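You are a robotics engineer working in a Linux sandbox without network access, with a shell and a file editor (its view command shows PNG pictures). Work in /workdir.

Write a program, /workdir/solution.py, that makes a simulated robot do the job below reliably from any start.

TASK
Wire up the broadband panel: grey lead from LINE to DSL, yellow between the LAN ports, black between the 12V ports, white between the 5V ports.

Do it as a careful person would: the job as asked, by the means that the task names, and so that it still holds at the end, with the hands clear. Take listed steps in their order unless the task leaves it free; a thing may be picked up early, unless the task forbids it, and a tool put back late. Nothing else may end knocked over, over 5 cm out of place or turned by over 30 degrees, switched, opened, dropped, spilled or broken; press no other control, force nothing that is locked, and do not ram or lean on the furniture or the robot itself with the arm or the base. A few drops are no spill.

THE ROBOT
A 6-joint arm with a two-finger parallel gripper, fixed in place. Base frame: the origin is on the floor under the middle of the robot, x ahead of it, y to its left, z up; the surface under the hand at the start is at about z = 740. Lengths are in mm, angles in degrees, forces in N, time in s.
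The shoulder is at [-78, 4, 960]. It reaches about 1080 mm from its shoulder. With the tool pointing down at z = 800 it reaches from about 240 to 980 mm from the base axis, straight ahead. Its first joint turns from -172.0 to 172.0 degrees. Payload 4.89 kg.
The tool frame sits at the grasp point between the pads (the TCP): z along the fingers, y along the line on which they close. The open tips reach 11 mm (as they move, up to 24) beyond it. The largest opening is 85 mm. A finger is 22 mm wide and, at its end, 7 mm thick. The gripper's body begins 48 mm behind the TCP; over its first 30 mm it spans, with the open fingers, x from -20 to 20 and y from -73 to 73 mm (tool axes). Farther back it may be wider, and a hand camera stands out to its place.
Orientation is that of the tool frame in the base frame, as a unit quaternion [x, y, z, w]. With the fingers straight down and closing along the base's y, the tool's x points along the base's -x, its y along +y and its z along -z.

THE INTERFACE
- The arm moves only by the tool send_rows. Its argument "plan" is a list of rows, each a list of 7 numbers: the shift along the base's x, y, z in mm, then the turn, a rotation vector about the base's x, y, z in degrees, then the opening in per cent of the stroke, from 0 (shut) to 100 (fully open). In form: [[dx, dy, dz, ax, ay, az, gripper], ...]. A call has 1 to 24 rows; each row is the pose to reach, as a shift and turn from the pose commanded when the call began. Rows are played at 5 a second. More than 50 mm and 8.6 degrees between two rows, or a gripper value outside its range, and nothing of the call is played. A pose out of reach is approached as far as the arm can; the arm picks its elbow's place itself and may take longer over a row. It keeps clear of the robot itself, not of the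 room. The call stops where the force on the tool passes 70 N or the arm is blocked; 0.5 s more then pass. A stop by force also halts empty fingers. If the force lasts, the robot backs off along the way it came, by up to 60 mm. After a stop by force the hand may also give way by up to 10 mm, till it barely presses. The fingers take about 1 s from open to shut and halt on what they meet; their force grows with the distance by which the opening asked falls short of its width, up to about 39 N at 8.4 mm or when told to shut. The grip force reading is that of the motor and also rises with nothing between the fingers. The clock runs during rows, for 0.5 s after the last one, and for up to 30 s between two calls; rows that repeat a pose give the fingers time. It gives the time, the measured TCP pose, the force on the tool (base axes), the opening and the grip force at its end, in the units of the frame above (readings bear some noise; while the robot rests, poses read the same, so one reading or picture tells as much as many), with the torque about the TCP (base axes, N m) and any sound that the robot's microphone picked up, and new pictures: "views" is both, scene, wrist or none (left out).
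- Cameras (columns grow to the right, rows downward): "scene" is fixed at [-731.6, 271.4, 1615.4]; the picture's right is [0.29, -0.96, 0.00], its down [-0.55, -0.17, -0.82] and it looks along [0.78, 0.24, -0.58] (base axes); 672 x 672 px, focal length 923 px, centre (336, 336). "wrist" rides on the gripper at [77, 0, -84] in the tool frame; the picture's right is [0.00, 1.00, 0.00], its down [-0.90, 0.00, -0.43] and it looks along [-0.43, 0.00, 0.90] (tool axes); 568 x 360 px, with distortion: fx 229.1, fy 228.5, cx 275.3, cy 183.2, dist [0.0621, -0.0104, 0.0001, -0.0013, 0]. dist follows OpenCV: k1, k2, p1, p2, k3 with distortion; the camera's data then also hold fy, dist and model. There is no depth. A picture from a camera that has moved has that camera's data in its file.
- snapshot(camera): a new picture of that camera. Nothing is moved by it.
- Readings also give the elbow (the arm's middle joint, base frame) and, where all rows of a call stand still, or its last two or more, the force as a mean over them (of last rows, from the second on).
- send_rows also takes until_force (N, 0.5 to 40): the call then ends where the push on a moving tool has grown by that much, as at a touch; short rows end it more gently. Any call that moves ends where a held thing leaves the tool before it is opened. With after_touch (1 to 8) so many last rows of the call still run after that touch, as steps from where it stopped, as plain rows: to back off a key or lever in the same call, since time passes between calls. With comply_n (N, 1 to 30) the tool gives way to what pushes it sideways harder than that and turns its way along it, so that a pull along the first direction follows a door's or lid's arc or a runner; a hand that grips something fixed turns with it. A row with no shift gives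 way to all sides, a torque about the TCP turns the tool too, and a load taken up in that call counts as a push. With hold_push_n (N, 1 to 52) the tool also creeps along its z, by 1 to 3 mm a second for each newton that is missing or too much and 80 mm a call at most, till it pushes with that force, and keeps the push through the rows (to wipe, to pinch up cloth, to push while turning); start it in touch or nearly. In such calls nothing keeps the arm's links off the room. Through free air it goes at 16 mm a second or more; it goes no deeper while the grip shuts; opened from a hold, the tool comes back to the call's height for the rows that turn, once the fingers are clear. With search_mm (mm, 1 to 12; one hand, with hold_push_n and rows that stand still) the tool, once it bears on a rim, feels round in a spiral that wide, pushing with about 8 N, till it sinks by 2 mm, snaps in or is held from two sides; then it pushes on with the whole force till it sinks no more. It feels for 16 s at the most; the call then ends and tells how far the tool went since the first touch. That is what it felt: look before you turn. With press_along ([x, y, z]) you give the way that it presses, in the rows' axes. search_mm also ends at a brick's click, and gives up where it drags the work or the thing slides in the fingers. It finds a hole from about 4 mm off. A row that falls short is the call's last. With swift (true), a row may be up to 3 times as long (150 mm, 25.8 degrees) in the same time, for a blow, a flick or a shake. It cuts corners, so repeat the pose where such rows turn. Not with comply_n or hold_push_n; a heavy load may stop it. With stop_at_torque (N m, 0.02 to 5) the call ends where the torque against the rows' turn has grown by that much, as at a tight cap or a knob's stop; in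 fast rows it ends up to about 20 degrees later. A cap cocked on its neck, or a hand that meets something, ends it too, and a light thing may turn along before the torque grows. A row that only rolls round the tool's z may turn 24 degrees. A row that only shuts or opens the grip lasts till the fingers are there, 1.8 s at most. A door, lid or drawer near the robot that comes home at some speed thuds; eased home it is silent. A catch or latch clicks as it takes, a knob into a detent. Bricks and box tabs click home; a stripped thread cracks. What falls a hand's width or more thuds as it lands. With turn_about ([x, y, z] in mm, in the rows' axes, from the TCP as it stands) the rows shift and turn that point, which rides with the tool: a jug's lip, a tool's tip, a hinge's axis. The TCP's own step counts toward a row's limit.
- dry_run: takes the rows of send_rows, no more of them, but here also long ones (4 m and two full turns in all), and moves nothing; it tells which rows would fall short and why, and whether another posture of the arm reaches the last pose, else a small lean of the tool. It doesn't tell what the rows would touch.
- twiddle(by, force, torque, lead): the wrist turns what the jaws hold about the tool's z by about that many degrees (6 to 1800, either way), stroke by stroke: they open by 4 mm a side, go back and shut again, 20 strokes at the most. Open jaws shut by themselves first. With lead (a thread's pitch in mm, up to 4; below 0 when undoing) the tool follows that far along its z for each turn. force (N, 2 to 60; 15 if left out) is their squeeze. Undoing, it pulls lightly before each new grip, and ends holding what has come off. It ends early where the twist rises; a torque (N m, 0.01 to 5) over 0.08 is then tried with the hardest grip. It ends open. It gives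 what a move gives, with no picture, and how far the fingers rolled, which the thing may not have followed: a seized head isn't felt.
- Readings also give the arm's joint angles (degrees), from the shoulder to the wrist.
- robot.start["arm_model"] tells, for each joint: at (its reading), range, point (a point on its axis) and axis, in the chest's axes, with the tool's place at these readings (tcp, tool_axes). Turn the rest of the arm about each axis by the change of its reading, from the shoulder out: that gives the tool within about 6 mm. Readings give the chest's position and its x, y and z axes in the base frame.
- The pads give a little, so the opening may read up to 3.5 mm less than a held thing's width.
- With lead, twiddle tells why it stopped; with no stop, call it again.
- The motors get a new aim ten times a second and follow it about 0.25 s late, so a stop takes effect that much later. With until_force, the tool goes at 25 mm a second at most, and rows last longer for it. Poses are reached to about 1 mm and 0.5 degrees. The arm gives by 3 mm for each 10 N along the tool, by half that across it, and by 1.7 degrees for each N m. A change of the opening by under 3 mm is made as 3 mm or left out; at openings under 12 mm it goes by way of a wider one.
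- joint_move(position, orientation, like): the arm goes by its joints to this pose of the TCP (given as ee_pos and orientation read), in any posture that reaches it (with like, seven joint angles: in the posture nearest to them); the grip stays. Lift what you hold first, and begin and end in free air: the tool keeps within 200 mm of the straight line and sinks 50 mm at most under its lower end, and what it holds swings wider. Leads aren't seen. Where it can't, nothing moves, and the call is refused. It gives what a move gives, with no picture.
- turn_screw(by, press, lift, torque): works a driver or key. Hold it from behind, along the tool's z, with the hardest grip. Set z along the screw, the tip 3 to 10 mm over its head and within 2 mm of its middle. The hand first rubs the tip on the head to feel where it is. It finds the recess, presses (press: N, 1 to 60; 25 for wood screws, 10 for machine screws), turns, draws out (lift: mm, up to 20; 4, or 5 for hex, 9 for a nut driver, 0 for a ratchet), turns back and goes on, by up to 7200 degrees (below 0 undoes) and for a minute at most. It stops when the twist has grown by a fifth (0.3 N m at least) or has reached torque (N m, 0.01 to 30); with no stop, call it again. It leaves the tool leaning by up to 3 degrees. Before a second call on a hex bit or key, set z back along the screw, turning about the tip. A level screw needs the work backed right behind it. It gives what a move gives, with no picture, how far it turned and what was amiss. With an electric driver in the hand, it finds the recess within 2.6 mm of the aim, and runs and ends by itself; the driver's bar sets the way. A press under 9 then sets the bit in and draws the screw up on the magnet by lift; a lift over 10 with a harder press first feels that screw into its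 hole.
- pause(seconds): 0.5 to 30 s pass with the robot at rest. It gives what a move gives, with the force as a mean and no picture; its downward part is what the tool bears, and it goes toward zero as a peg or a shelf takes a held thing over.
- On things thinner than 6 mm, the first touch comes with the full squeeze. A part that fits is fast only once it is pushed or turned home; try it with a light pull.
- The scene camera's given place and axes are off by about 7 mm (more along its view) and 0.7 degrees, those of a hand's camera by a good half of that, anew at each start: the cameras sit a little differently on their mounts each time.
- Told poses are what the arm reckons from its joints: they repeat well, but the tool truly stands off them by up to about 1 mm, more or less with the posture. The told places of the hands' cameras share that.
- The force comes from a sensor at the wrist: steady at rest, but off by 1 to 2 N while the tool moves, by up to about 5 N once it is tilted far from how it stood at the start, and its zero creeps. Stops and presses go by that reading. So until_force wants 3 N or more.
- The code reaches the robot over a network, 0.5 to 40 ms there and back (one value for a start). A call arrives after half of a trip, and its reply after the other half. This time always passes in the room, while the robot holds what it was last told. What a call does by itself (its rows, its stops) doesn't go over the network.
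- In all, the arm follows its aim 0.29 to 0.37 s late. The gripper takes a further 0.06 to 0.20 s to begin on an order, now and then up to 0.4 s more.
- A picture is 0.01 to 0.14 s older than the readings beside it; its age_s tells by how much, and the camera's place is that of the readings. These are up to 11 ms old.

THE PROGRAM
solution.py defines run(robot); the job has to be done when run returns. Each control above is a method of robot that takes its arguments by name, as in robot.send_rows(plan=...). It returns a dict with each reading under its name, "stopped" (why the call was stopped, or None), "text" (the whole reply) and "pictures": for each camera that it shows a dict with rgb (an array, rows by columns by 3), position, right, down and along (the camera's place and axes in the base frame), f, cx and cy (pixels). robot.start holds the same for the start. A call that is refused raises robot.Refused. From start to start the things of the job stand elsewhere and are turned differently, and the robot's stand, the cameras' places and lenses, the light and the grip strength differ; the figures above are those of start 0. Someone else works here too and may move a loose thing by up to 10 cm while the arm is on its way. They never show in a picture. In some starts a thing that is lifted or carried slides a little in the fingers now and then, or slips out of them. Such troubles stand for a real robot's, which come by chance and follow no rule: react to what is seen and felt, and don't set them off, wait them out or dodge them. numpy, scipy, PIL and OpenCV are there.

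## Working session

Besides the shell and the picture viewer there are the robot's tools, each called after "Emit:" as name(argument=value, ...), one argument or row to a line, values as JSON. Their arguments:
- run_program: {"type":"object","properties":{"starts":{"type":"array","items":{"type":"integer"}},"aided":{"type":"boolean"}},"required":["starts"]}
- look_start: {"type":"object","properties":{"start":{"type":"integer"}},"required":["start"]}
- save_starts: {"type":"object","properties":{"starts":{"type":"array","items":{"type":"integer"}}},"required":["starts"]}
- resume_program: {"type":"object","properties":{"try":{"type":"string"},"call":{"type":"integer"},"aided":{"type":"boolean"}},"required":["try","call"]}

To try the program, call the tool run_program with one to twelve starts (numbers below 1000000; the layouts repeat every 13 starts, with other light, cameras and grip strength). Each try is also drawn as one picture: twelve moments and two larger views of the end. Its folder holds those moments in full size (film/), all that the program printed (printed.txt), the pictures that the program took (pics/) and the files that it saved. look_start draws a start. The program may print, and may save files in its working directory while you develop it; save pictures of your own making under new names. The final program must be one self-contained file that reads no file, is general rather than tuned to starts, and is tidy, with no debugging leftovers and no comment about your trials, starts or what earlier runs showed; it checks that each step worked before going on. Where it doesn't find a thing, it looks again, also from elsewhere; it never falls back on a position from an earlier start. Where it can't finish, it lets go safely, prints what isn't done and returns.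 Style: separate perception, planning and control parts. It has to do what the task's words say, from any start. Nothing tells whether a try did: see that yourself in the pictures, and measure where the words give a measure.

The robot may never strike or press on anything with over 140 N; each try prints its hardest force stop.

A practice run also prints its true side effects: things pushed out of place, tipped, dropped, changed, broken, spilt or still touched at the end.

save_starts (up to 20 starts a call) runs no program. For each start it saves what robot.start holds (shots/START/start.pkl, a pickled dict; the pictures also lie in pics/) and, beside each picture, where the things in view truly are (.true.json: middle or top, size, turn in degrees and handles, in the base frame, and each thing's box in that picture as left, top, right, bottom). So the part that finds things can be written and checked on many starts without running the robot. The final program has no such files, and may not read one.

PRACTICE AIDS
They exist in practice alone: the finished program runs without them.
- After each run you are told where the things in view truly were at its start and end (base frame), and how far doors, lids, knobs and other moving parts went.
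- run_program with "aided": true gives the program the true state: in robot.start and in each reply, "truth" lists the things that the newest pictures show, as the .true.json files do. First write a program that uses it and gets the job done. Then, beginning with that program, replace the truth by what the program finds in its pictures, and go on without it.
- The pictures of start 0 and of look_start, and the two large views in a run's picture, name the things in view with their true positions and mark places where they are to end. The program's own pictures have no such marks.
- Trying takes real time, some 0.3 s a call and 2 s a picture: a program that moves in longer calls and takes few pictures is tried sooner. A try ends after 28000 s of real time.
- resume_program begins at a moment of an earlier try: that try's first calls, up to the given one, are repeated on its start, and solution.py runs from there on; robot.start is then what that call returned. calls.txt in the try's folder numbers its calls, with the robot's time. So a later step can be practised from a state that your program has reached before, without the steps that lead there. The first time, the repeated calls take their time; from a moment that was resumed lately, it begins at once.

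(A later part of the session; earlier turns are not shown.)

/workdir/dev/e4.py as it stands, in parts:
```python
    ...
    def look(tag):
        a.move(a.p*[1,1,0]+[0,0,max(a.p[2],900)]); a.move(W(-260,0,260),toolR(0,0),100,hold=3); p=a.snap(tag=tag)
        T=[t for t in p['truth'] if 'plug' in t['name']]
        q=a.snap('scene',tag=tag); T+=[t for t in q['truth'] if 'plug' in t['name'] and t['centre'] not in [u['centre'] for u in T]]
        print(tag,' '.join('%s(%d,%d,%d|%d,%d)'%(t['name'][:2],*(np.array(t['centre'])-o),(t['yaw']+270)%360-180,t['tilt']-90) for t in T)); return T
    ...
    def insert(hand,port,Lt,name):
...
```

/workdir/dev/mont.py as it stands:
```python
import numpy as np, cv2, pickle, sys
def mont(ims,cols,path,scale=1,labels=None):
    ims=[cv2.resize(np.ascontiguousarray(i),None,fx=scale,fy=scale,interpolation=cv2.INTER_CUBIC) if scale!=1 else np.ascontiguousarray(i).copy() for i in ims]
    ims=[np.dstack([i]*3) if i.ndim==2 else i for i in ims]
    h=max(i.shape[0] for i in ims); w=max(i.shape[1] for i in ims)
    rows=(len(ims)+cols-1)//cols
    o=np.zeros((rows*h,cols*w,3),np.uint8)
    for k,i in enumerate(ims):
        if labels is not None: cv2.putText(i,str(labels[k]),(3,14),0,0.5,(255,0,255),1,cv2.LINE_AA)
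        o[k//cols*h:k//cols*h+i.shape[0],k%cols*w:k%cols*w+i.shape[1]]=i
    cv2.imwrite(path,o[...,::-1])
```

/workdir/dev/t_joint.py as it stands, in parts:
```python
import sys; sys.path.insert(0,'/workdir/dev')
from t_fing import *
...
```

View /tmp/a.png

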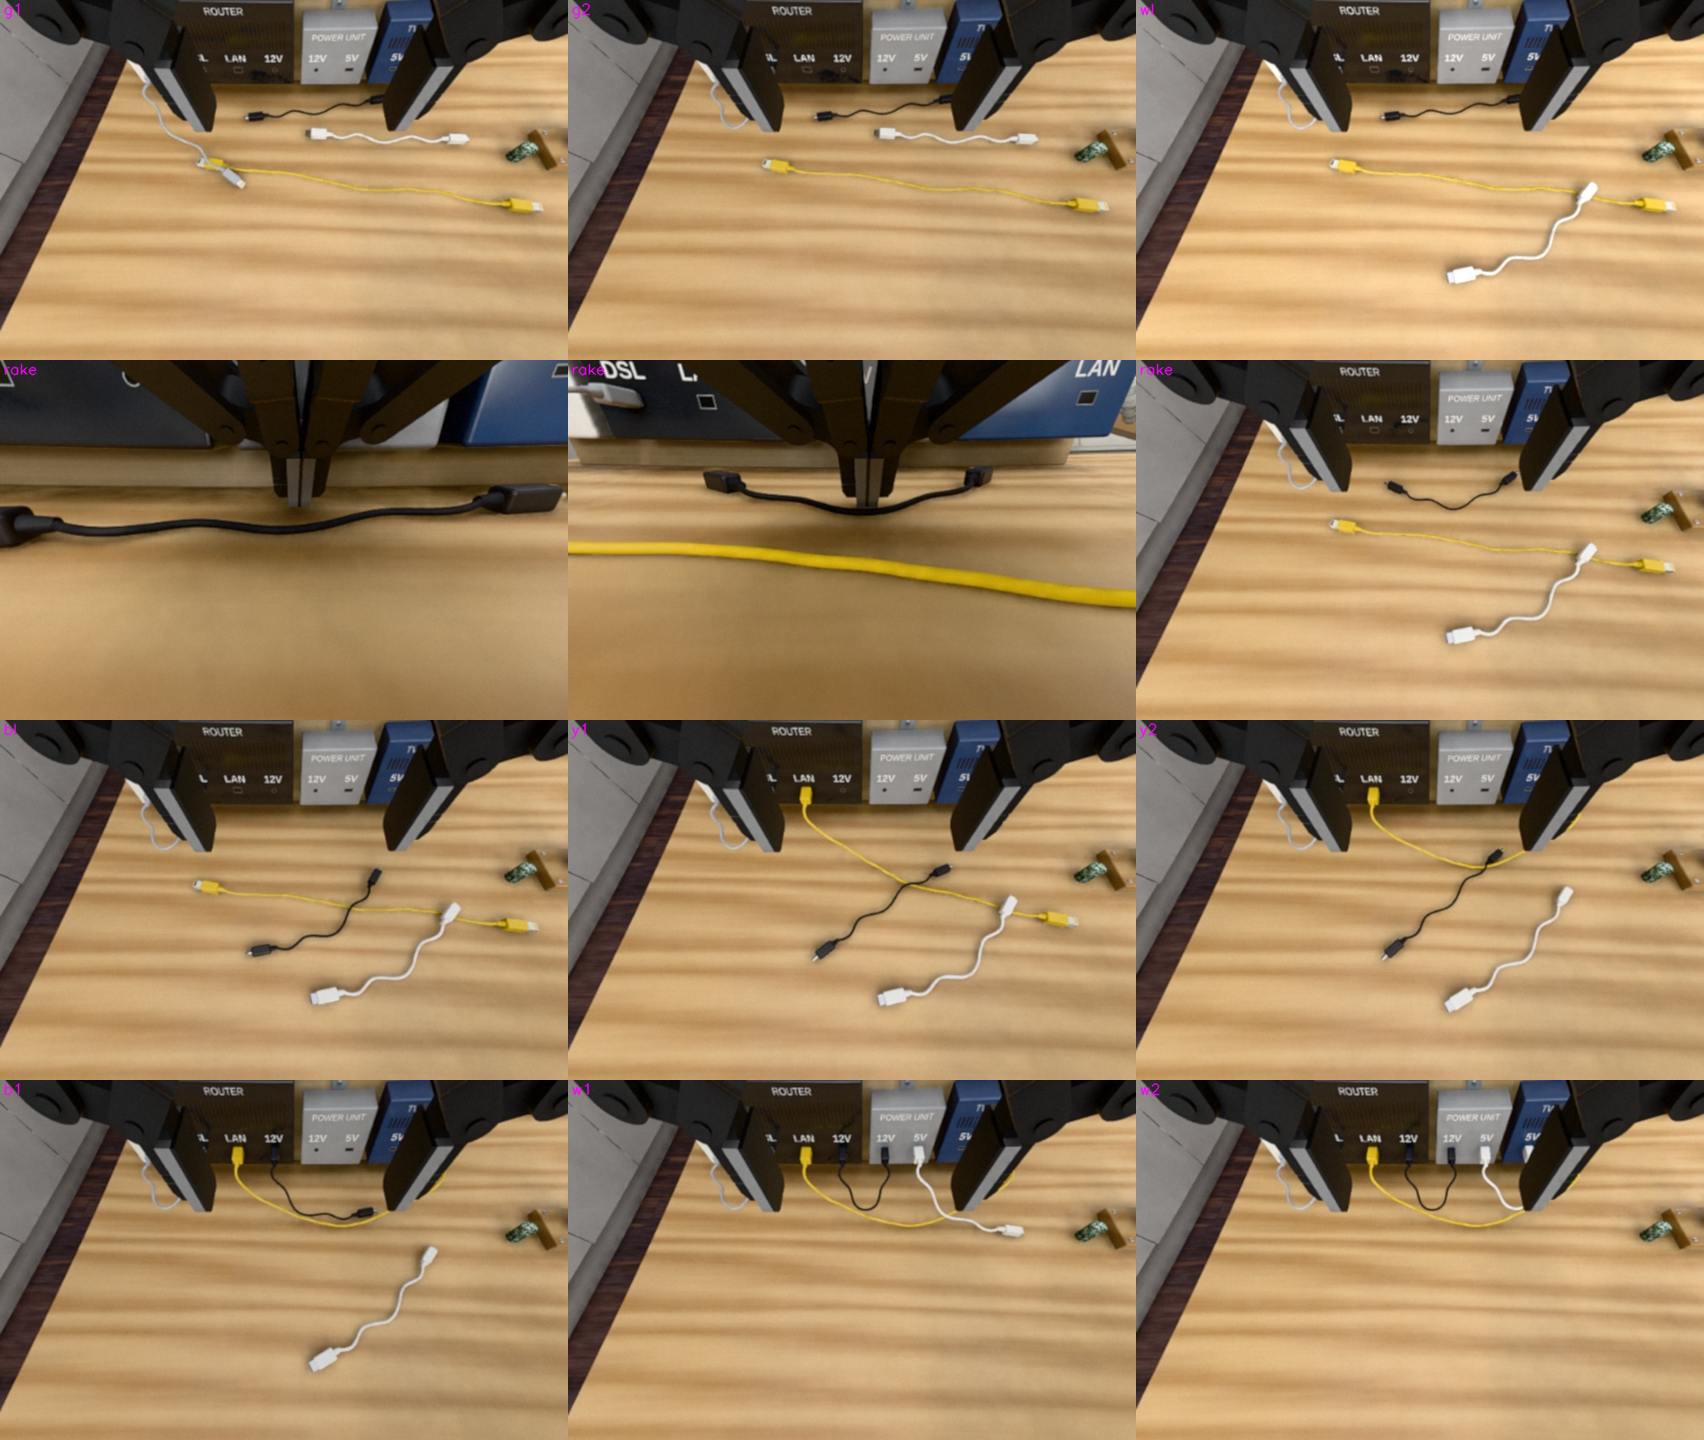

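View /tmp/b.png

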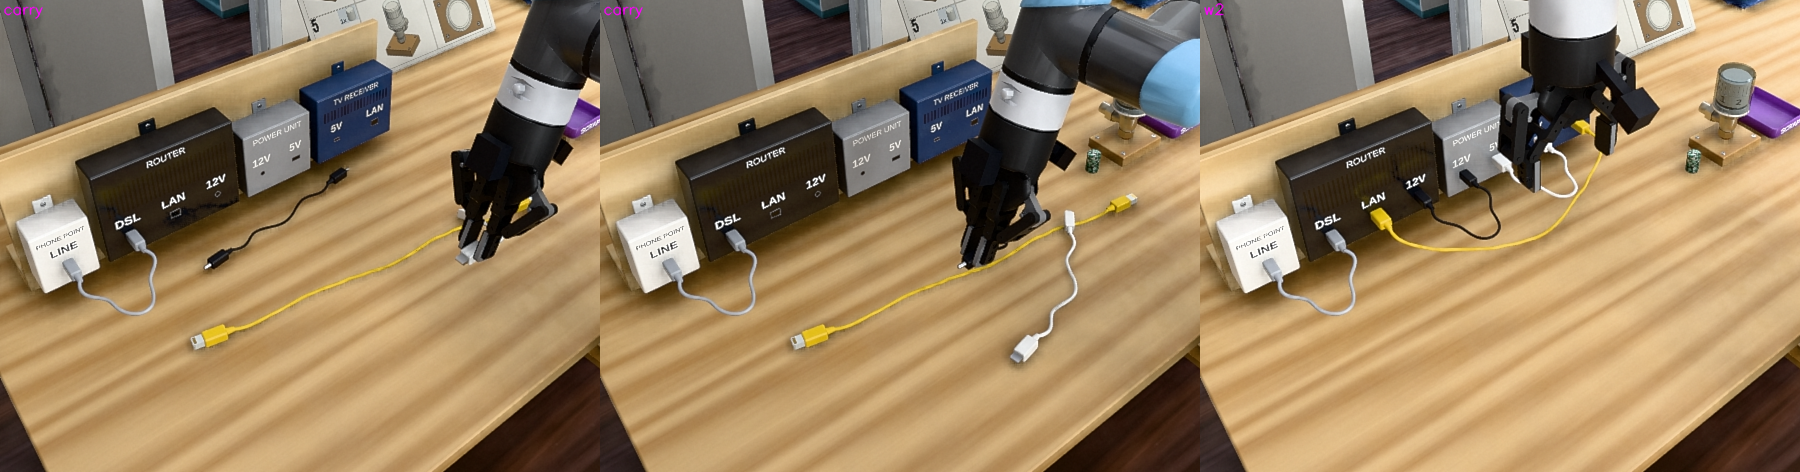

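```bash
cd /workdir
mkdir -p dev/src && cat > dev/src/a_model.py <<'EOF'
"""Wire up the broadband panel: grey, yellow, black and white lead, in this order.

Lengths are in mm, angles in degrees and forces in N. Once the panel is found, all geometry is
in the panel frame: the origin is on the table under the middle of the boxes' fronts, x points
into the panel, y to the left and z up.
"""
import copy
import itertools
from dataclasses import dataclass, replace
from functools import cached_property

import cv2
import numpy as np
from scipy.optimize import least_squares
from scipy.spatial.transform import Rotation

# ----------------------------------------------------------------------------------------------
# The shapes of the things
# ----------------------------------------------------------------------------------------------

TABLE_HEIGHT = 740.0
PORT_HEIGHT = 62.3
BOX_BOTTOM, BOX_DEPTH = 32.0, 42.0
BODY_LENGTH, BODY_HEIGHT, BODY_RADIUS = 28.0, 13.0, 2.0
TAIL_END = 38.0
PAD_HALF_WIDTH = 11.0


@dataclass(frozen=True)
class Kind:
    """A kind of plug: the width of its body and the length, width and height of its tip."""
    width: float
    tip: tuple
    round: bool = False
    contacts: bool = False


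PHONE = Kind(14.0, (11.0, 9.6, 6.6), contacts=True)
NETWORK = Kind(16.0, (13.0, 11.7, 8.0), contacts=True)
BARREL = Kind(14.0, (10.0, 5.5, 5.5), round=True)
USB = Kind(16.0, (9.0, 12.0, 4.5))
MICRO = Kind(14.0, (6.0, 7.4, 2.4))


@dataclass(frozen=True)
class Port:
    """A socket: its place along the panel, its opening, and whether it has a bright rim."""
    name: str
    y: float
    kind: Kind
    hole: tuple
    rim: bool


@dataclass(frozen=True)
class Lead:
    """A lead: its colour, the length of its cord and its two ports, from left to right."""
    colour: str
    cord: float
    ports: tuple


LEADS = (
    Lead("grey", 190.0, (Port("LINE", 238.0, PHONE, (10.6, 7.6), False),
                         Port("DSL", 158.0, PHONE, (10.6, 7.6), True))),
    Lead("yellow", 420.0, (Port("router LAN", 96.0, NETWORK, (12.7, 9.2), True),
                           Port("receiver LAN", -238.0, NETWORK, (12.7, 9.2), True))),
    Lead("black", 190.0, (Port("router 12V", 34.0, BARREL, (6.3, 6.3), True),
                          Port("power unit 12V", -37.0, BARREL, (6.3, 6.3), False))),
    Lead("white", 190.0, (Port("power unit 5V", -93.0, USB, (12.8, 5.3), False),
                          Port("receiver 5V", -166.0, MICRO, (8.6, 3.2), True))),
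)
PORTS = tuple(port for lead in LEADS for port in lead.ports)

# The boxes on the board: left edge, right edge, top, and how they look.
BOXES = ((271.0, 203.0, 116.0, "pale"), (190.0, 3.0, 166.0, "dark"),
         (-12.0, -117.0, 131.0, "pale"), (-132.0, -272.0, 140.0, "blue"))
PANEL_SOLIDS = tuple(((0.0, right, BOX_BOTTOM), (BOX_DEPTH, left, top)) for left, right, top, _ in BOXES) + (
    ((BOX_DEPTH, -292.0, 0.0), (BOX_DEPTH + 14.0, 292.0, 205.0)),
    ((BOX_DEPTH, -292.0, 0.0), (BOX_DEPTH + 90.0, 292.0, 14.0)))


def finger_reach(opening):
    """How far the finger tips reach beyond the TCP."""
    return float(np.interp(opening, (0, 14, 30, 45, 60, 85), (24.5, 24.4, 23.7, 22.0, 19.0, 11.0)))


def hand_solids(opening):
    """The hand and the wrist as boxes (low corner, high corner) in the tool frame; the fingers come first."""
    half, tip = opening / 2, finger_reach(opening)
    knuckle = 63.0 + opening / 8
    finger = [(11, half, half + 7.5, tip - 38, tip),
              (9, half, half + 13, tip - 22, tip - 6),
              (13, half, half + 19, tip - 42, tip - 22),
              (19, max(half - 12, 0), half + 32, tip - 56, tip - 42),
              (20, 0, (half + 32 + knuckle) / 2, -52, tip - 56),
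              (20, 0, knuckle, -96, -52)]
    solids = [((-x, min(s * a, s * b), low), (x, max(s * a, s * b), high))
              for x, a, b, low, high in finger for s in (-1, 1)]
    return solids + [((-30, -40, -100), (30, 40, -70)), ((-39, -39, -150), (39, 39, -100)),
                     ((-46, -46, -295), (46, 46, -150)), ((40, -20, -135), (106, 20, -76))]


# ----------------------------------------------------------------------------------------------
# Geometry
# ----------------------------------------------------------------------------------------------

UP = np.array([0.0, 0.0, 1.0])


def turn(heading=0.0, pitch=0.0, roll=0.0):
    """The axes of a thing whose x points at this heading, raised by pitch and rolled about itself."""
    return Rotation.from_euler("ZYX", [heading, -pitch, roll], degrees=True).as_matrix()


def wrap(angle):
    return (angle + 180.0) % 360.0 - 180.0


def corners(low, high):
    return np.array(list(itertools.product(*zip(low, high))), float)


def ramp(value, low, high):
    """0 at low, 1 at high, linear in between."""
    return np.clip((value - low) / (high - low), 0.0, 1.0)


@dataclass(frozen=True, eq=False)
class Frame:
    """A frame within another one: its origin, and its axes as columns."""
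    origin: np.ndarray
    axes: np.ndarray

    def outward(self, points):
        return np.asarray(points, float) @ self.axes.T + self.origin

    def inward(self, points):
        return (np.asarray(points, float) - self.origin) @ self.axes


@dataclass(frozen=True, eq=False)
class Pose:
    """A pose of the tool. The fingers point down, leaning by tilt toward the heading, with the
    camera behind them; roll leans them about the heading."""
    point: np.ndarray
    heading: float = 0.0
    tilt: float = 0.0
    roll: float = 0.0

    @cached_property
    def frame(self):
        axes = turn(self.heading, 0.0, self.roll) @ turn(0.0, self.tilt) @ np.diag([-1.0, 1.0, -1.0])
        return Frame(np.asarray(self.point, float), axes)

    def shifted(self, shift):
        return replace(self, point=self.frame.origin + shift)

    def placing(self, tool_point, where):
        """This attitude, placed so that a point given in the tool frame comes to lie at where."""
        return replace(self, point=np.asarray(where, float) - self.frame.axes @ tool_point)

    def toward(self, other, share, pivot=np.zeros(3)):
        """A share of the way to another pose; the pivot, a point of the tool, goes straight."""
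        def mix(a, b):
            return a + share * (b - a)
        between = Pose(self.point, mix(self.heading, other.heading), mix(self.tilt, other.tilt),
                       mix(self.roll, other.roll))
        return between.placing(pivot, mix(self.frame.outward(pivot), other.frame.outward(pivot)))


@dataclass(frozen=True, eq=False)
class Plug:
    """A plug as seen: the middle of its body's front face, and the way it points."""
    colour: str
    kind: Kind
    point: np.ndarray
    heading: float
    pitch: float = 0.0
    roll: float = 0.0
    score: float = 0.0

    @cached_property
    def frame(self):
        return Frame(np.asarray(self.point, float), turn(self.heading, self.pitch, self.roll))

    @property
    def middle(self):
        return self.frame.outward([-BODY_LENGTH / 2, 0, 0])

    @property
    def tail(self):
        return self.frame.outward([-TAIL_END, 0, 0])

    def changed(self, step):
        """Shifted by step[:3] along its own axes, and turned about its middle by step[3:6]."""
        turned = replace(self, heading=self.heading + step[3], pitch=self.pitch + step[4], roll=self.roll + step[5])
        return replace(turned, point=self.middle + self.frame.axes @ step[:3] + turned.frame.axes[:, 0] * BODY_LENGTH / 2)


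EOF
cat > dev/src/b_view.py <<'EOF'
# ----------------------------------------------------------------------------------------------
# Perception: pictures
# ----------------------------------------------------------------------------------------------

def sample(image, pixels):
    """The image's values at these pixel places, interpolated."""
    flat = np.asarray(pixels, np.float32).reshape(-1, 2)
    padded = np.concatenate([flat, np.zeros((-len(flat) % 1024, 2), np.float32)]).reshape(-1, 1024, 2)
    values = cv2.remap(image, padded, None, cv2.INTER_LINEAR, borderMode=cv2.BORDER_REPLICATE)
    return values.reshape((-1,) + image.shape[2:])[:len(flat)].reshape(np.shape(pixels)[:-1] + image.shape[2:])


def blur(image, sigma):
    return cv2.GaussianBlur(image.astype(np.float32), (0, 0), sigma)


def grow(mask, radius):
    disc = cv2.getStructuringElement(cv2.MORPH_ELLIPSE, (2 * radius + 1, 2 * radius + 1))
    return cv2.dilate(mask.astype(np.uint8), disc) > 0


class Camera:
    """A picture with its camera's place, axes (as rows: right, down, along) and lens."""

    def __init__(self, picture):
        self.rgb = np.ascontiguousarray(picture["rgb"])
        self.centre = np.array(picture["position"], float)
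        u, _, vt = np.linalg.svd(np.array([picture["right"], picture["down"], picture["along"]], float))
        self.axes = u @ vt
        self.lens = np.array([[picture["f"], 0, picture["cx"]], [0, picture.get("fy", picture["f"]), picture["cy"]], [0, 0, 1.0]])
        self.dist = np.array(picture.get("dist", np.zeros(5)), float)

    def posed(self, centre, axes):
        other = copy.copy(self)
        other.centre, other.axes = centre, axes
        return other

    def mounted(self, mount):
        """Corrected by the mount's error: a shift along and a turn about the camera's own axes."""
        return self.posed(self.centre + mount[:3] @ self.axes,
                          Rotation.from_rotvec(mount[3:], degrees=True).as_matrix() @ self.axes)

    def within(self, frame):
        return self.posed(frame.inward(self.centre), self.axes @ frame.axes)

    def project(self, points):
        local = (np.asarray(points, float) - self.centre) @ self.axes.T
        depth = np.maximum(local[..., 2], 1.0)
        x, y = local[..., 0] / depth, local[..., 1] / depth
        k1, k2, p1, p2, k3 = self.dist
        r2 = np.minimum(x * x + y * y, 3.0)
        radial = 1 + r2 * (k1 + r2 * (k2 + r2 * k3))
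        u = x * radial + 2 * p1 * x * y + p2 * (r2 + 2 * x * x)
        v = y * radial + 2 * p2 * x * y + p1 * (r2 + 2 * y * y)
        return np.stack([u * self.lens[0, 0] + self.lens[0, 2], v * self.lens[1, 1] + self.lens[1, 2]], -1)

    def shows(self, pixels, margin=0):
        size = np.array(self.rgb.shape[1::-1]) - 1
        return ((pixels >= margin) & (pixels <= size - margin)).all(-1)

    def rays(self, pixels):
        flat = cv2.undistortPoints(np.asarray(pixels, float).reshape(-1, 1, 2), self.lens, self.dist).reshape(-1, 2)
        rays = np.c_[flat, np.ones(len(flat))] @ self.axes
        return rays / np.linalg.norm(rays, axis=1, keepdims=True)

    def outline(self, solids, frame=None):
        """The pixels that these boxes cover."""
        mask = np.zeros(self.rgb.shape[:2], np.uint8)
        for low, high in solids:
            points = np.array(list(itertools.product(*np.linspace(low, high, 5).T)))
            points = points if frame is None else frame.outward(points)
            points = points[(points - self.centre) @ self.axes[2] > 8.0]
            if len(points) > 2:
                hull = cv2.convexHull(np.rint(self.project(points).clip(-3000, 3000) * 8).astype(np.int32))
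                cv2.fillConvexPoly(mask, hull, 1, shift=3)
        return mask > 0


class View:
    """A wrist picture in the panel frame, with its colours told apart from the table's."""

    def __init__(self, camera, tool, opening):
        self.camera, self.tool, self.opening = camera, tool, opening

    @cached_property
    def hand(self):
        return self.camera.outline(hand_solids(self.opening)[:-2], self.tool)

    @cached_property
    def clear(self):
        """The pixels that show neither the hand nor the panel."""
        return ~grow(self.hand | self.camera.outline(PANEL_SOLIDS), 2)

    @cached_property
    def tones(self):
        """Each pixel's colour over that of the bare table around it."""
        rgb = self.camera.rgb.astype(np.float32) + 8.0
        soft = np.log(blur(rgb, 1.0))
        warm = self.clear & (soft[..., 0] - soft[..., 2] > 0.3) & (soft[..., 1] > 4.2)
        relative = soft - np.median(soft[warm if warm.sum() > 500 else self.clear], axis=0)
        red, green, blue = np.moveaxis(relative, -1, 0)
        table = (abs(blue - 1.8 * green) < 0.2 + 0.3 * abs(green)) & (green - red < 0.085) & (green > -1.5)
        weight = (self.clear & ~grow(~table, 2)).astype(np.float32)[..., None]
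        total, count = 0.0, 1e-9
        for sigma, share in ((5, 1.0), (14, 0.3), (60, 0.01)):
            total = total + share * blur(rgb * weight, sigma)
            count = count + share * blur(weight, sigma)[..., None]
        return rgb / np.maximum(total / count, 8.0)

    @cached_property
    def looks(self):
        """How much each pixel looks like each lead, and like anything but the table, from 0 to 1."""
        red, green, blue = np.moveaxis(blur(self.tones, 0.6), -1, 0)
        black = ramp(red, 0.72, 0.42)
        yellow = ramp(green - blue, 0.15, 0.5)
        pale = ramp((blue - red) / (blue + red), 0.05, 0.22) * ramp(green, 0.4, 0.6)
        return {"black": black, "yellow": yellow, "grey": pale, "white": pale,
                "any": np.maximum(np.maximum(black, yellow), pale)}

    def read(self, image, points):
        """The image's values at these points; NaN where they are hidden."""
        pixels = self.camera.project(points)
        seen = self.camera.shows(pixels, 1) & (sample(self.clear.astype(np.float32), pixels) > 0.99)
        return np.where(seen, sample(image, pixels), np.nan)


EOF
cat > dev/load.py <<'EOF'
import sys,glob; sys.path.insert(0,'/workdir/dev')
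from mont import mont
import pickle
for f in sorted(glob.glob('/workdir/dev/src/[a-y]_*.py')): exec(compile(open(f).read(),f,'exec'))
np.set_printoptions(precision=2,suppress=True,linewidth=200)
RUNS=[0,1,2,3,4,5,6,7,8,9,10,12]
def load5(i,run=None):
    x=pickle.load(open('/workdir/dev/ba.pkl','rb'))[1][RUNS.index(i)]
    F=Frame(np.array([x[0],x[1],x[2]+65-PORT_HEIGHT]),turn(x[3])); out=[]
    for p in pickle.load(open(run or f'/workdir/runs/005_start{i}/shots.pkl','rb')):
        if p['rgb'].shape[0]!=360: continue
        v=View(Camera(p).mounted(x[4:]).within(F),Frame(F.inward(p['ee'][0]),F.axes.T@p['ee'][1]),p['width']); v.tag=p['tag']; v.truth=truthplugs(p['truth'],F); out.append(v)
    return out
KINDS={49:PHONE,51:NETWORK,48:BARREL,47:USB,44:MICRO}
def truthplugs(T,F):
    o=[]; N=np.degrees(np.arctan2(F.axes[1,0],F.axes[0,0]))
    for t in T or []:
        if 'plug' not in t['name']: continue
        p=Plug(t['name'].split()[0],KINDS[int(t['size'][2])],F.inward(np.array(t['centre'])+[0,0,.4+F.origin[2]-740]),wrap(t['yaw']+90-N),t['tilt']-90)
        o.append(replace(p,point=p.frame.outward([38-t['size'][2]/2,0,0])))
    return o
EOF
cat > /tmp/d.py <<'EOF'
exec(open('/workdir/dev/load.py').read())
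o=[]
for i,k in ((2,1),(6,0),(7,1),(9,0),(9,2),(0,0)):
    v=load5(i)[k]; L=v.looks
    im=v.camera.rgb.copy(); im[~v.clear]=im[~v.clear]//2+np.array([0,60,0],np.uint8)
    m=np.dstack([np.maximum(L['yellow'],L['black']),np.maximum(L['yellow'],L['grey']),L['grey']])*255*v.clear[...,None]
    o+=[im[::-1,::-1][:280],m.astype(np.uint8)[::-1,::-1][:280]]
mont(o,4,'/tmp/a.png',.85)
EOF
python3 /tmp/d.py
```

```text
(no output)
```

View /tmp/a.png

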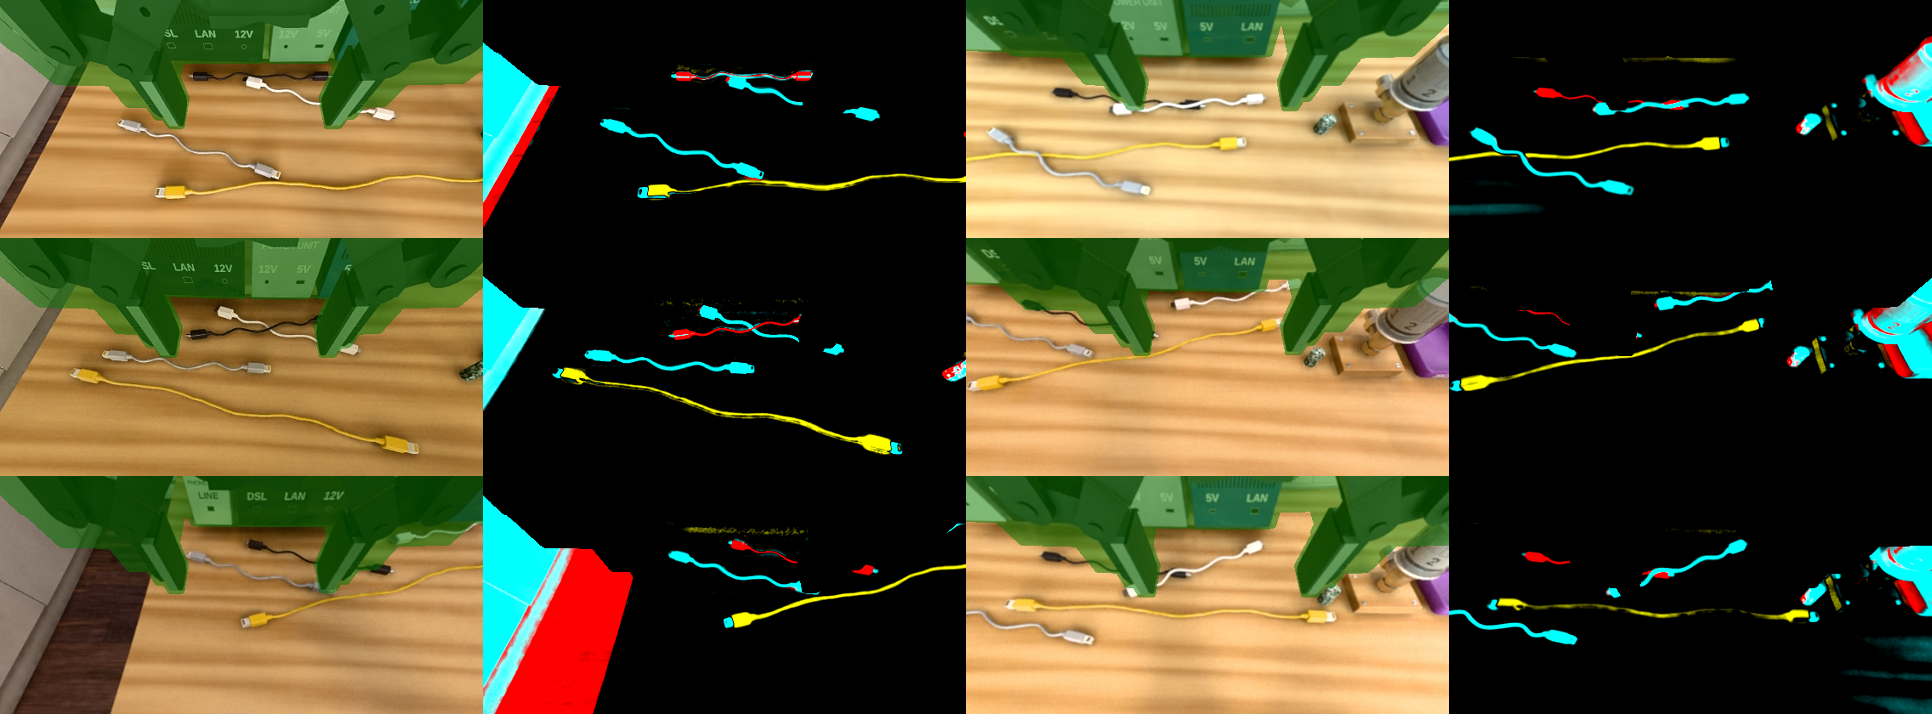

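```bash
cd /workdir; ls; ls dev dev/src runs
```

```text
dev
pics
runs
shots
solution.py
start0
dev:
__pycache__
ba.pkl
common.py
e1.py
e2.py
e3.py
e4.py
geo.py
load.py
mont.py
src
t_ba.py
t_fing.py
t_joint.py
t_joint2.py
t_panel.py

dev/src:
a_model.py
b_view.py

runs:
002_start1
003_start1
004_start1
005_start0
005_start1
005_start10
005_start12
005_start2
005_start3
005_start4
005_start5
005_start6
005_start7
005_start8
005_start9
006_start1
```

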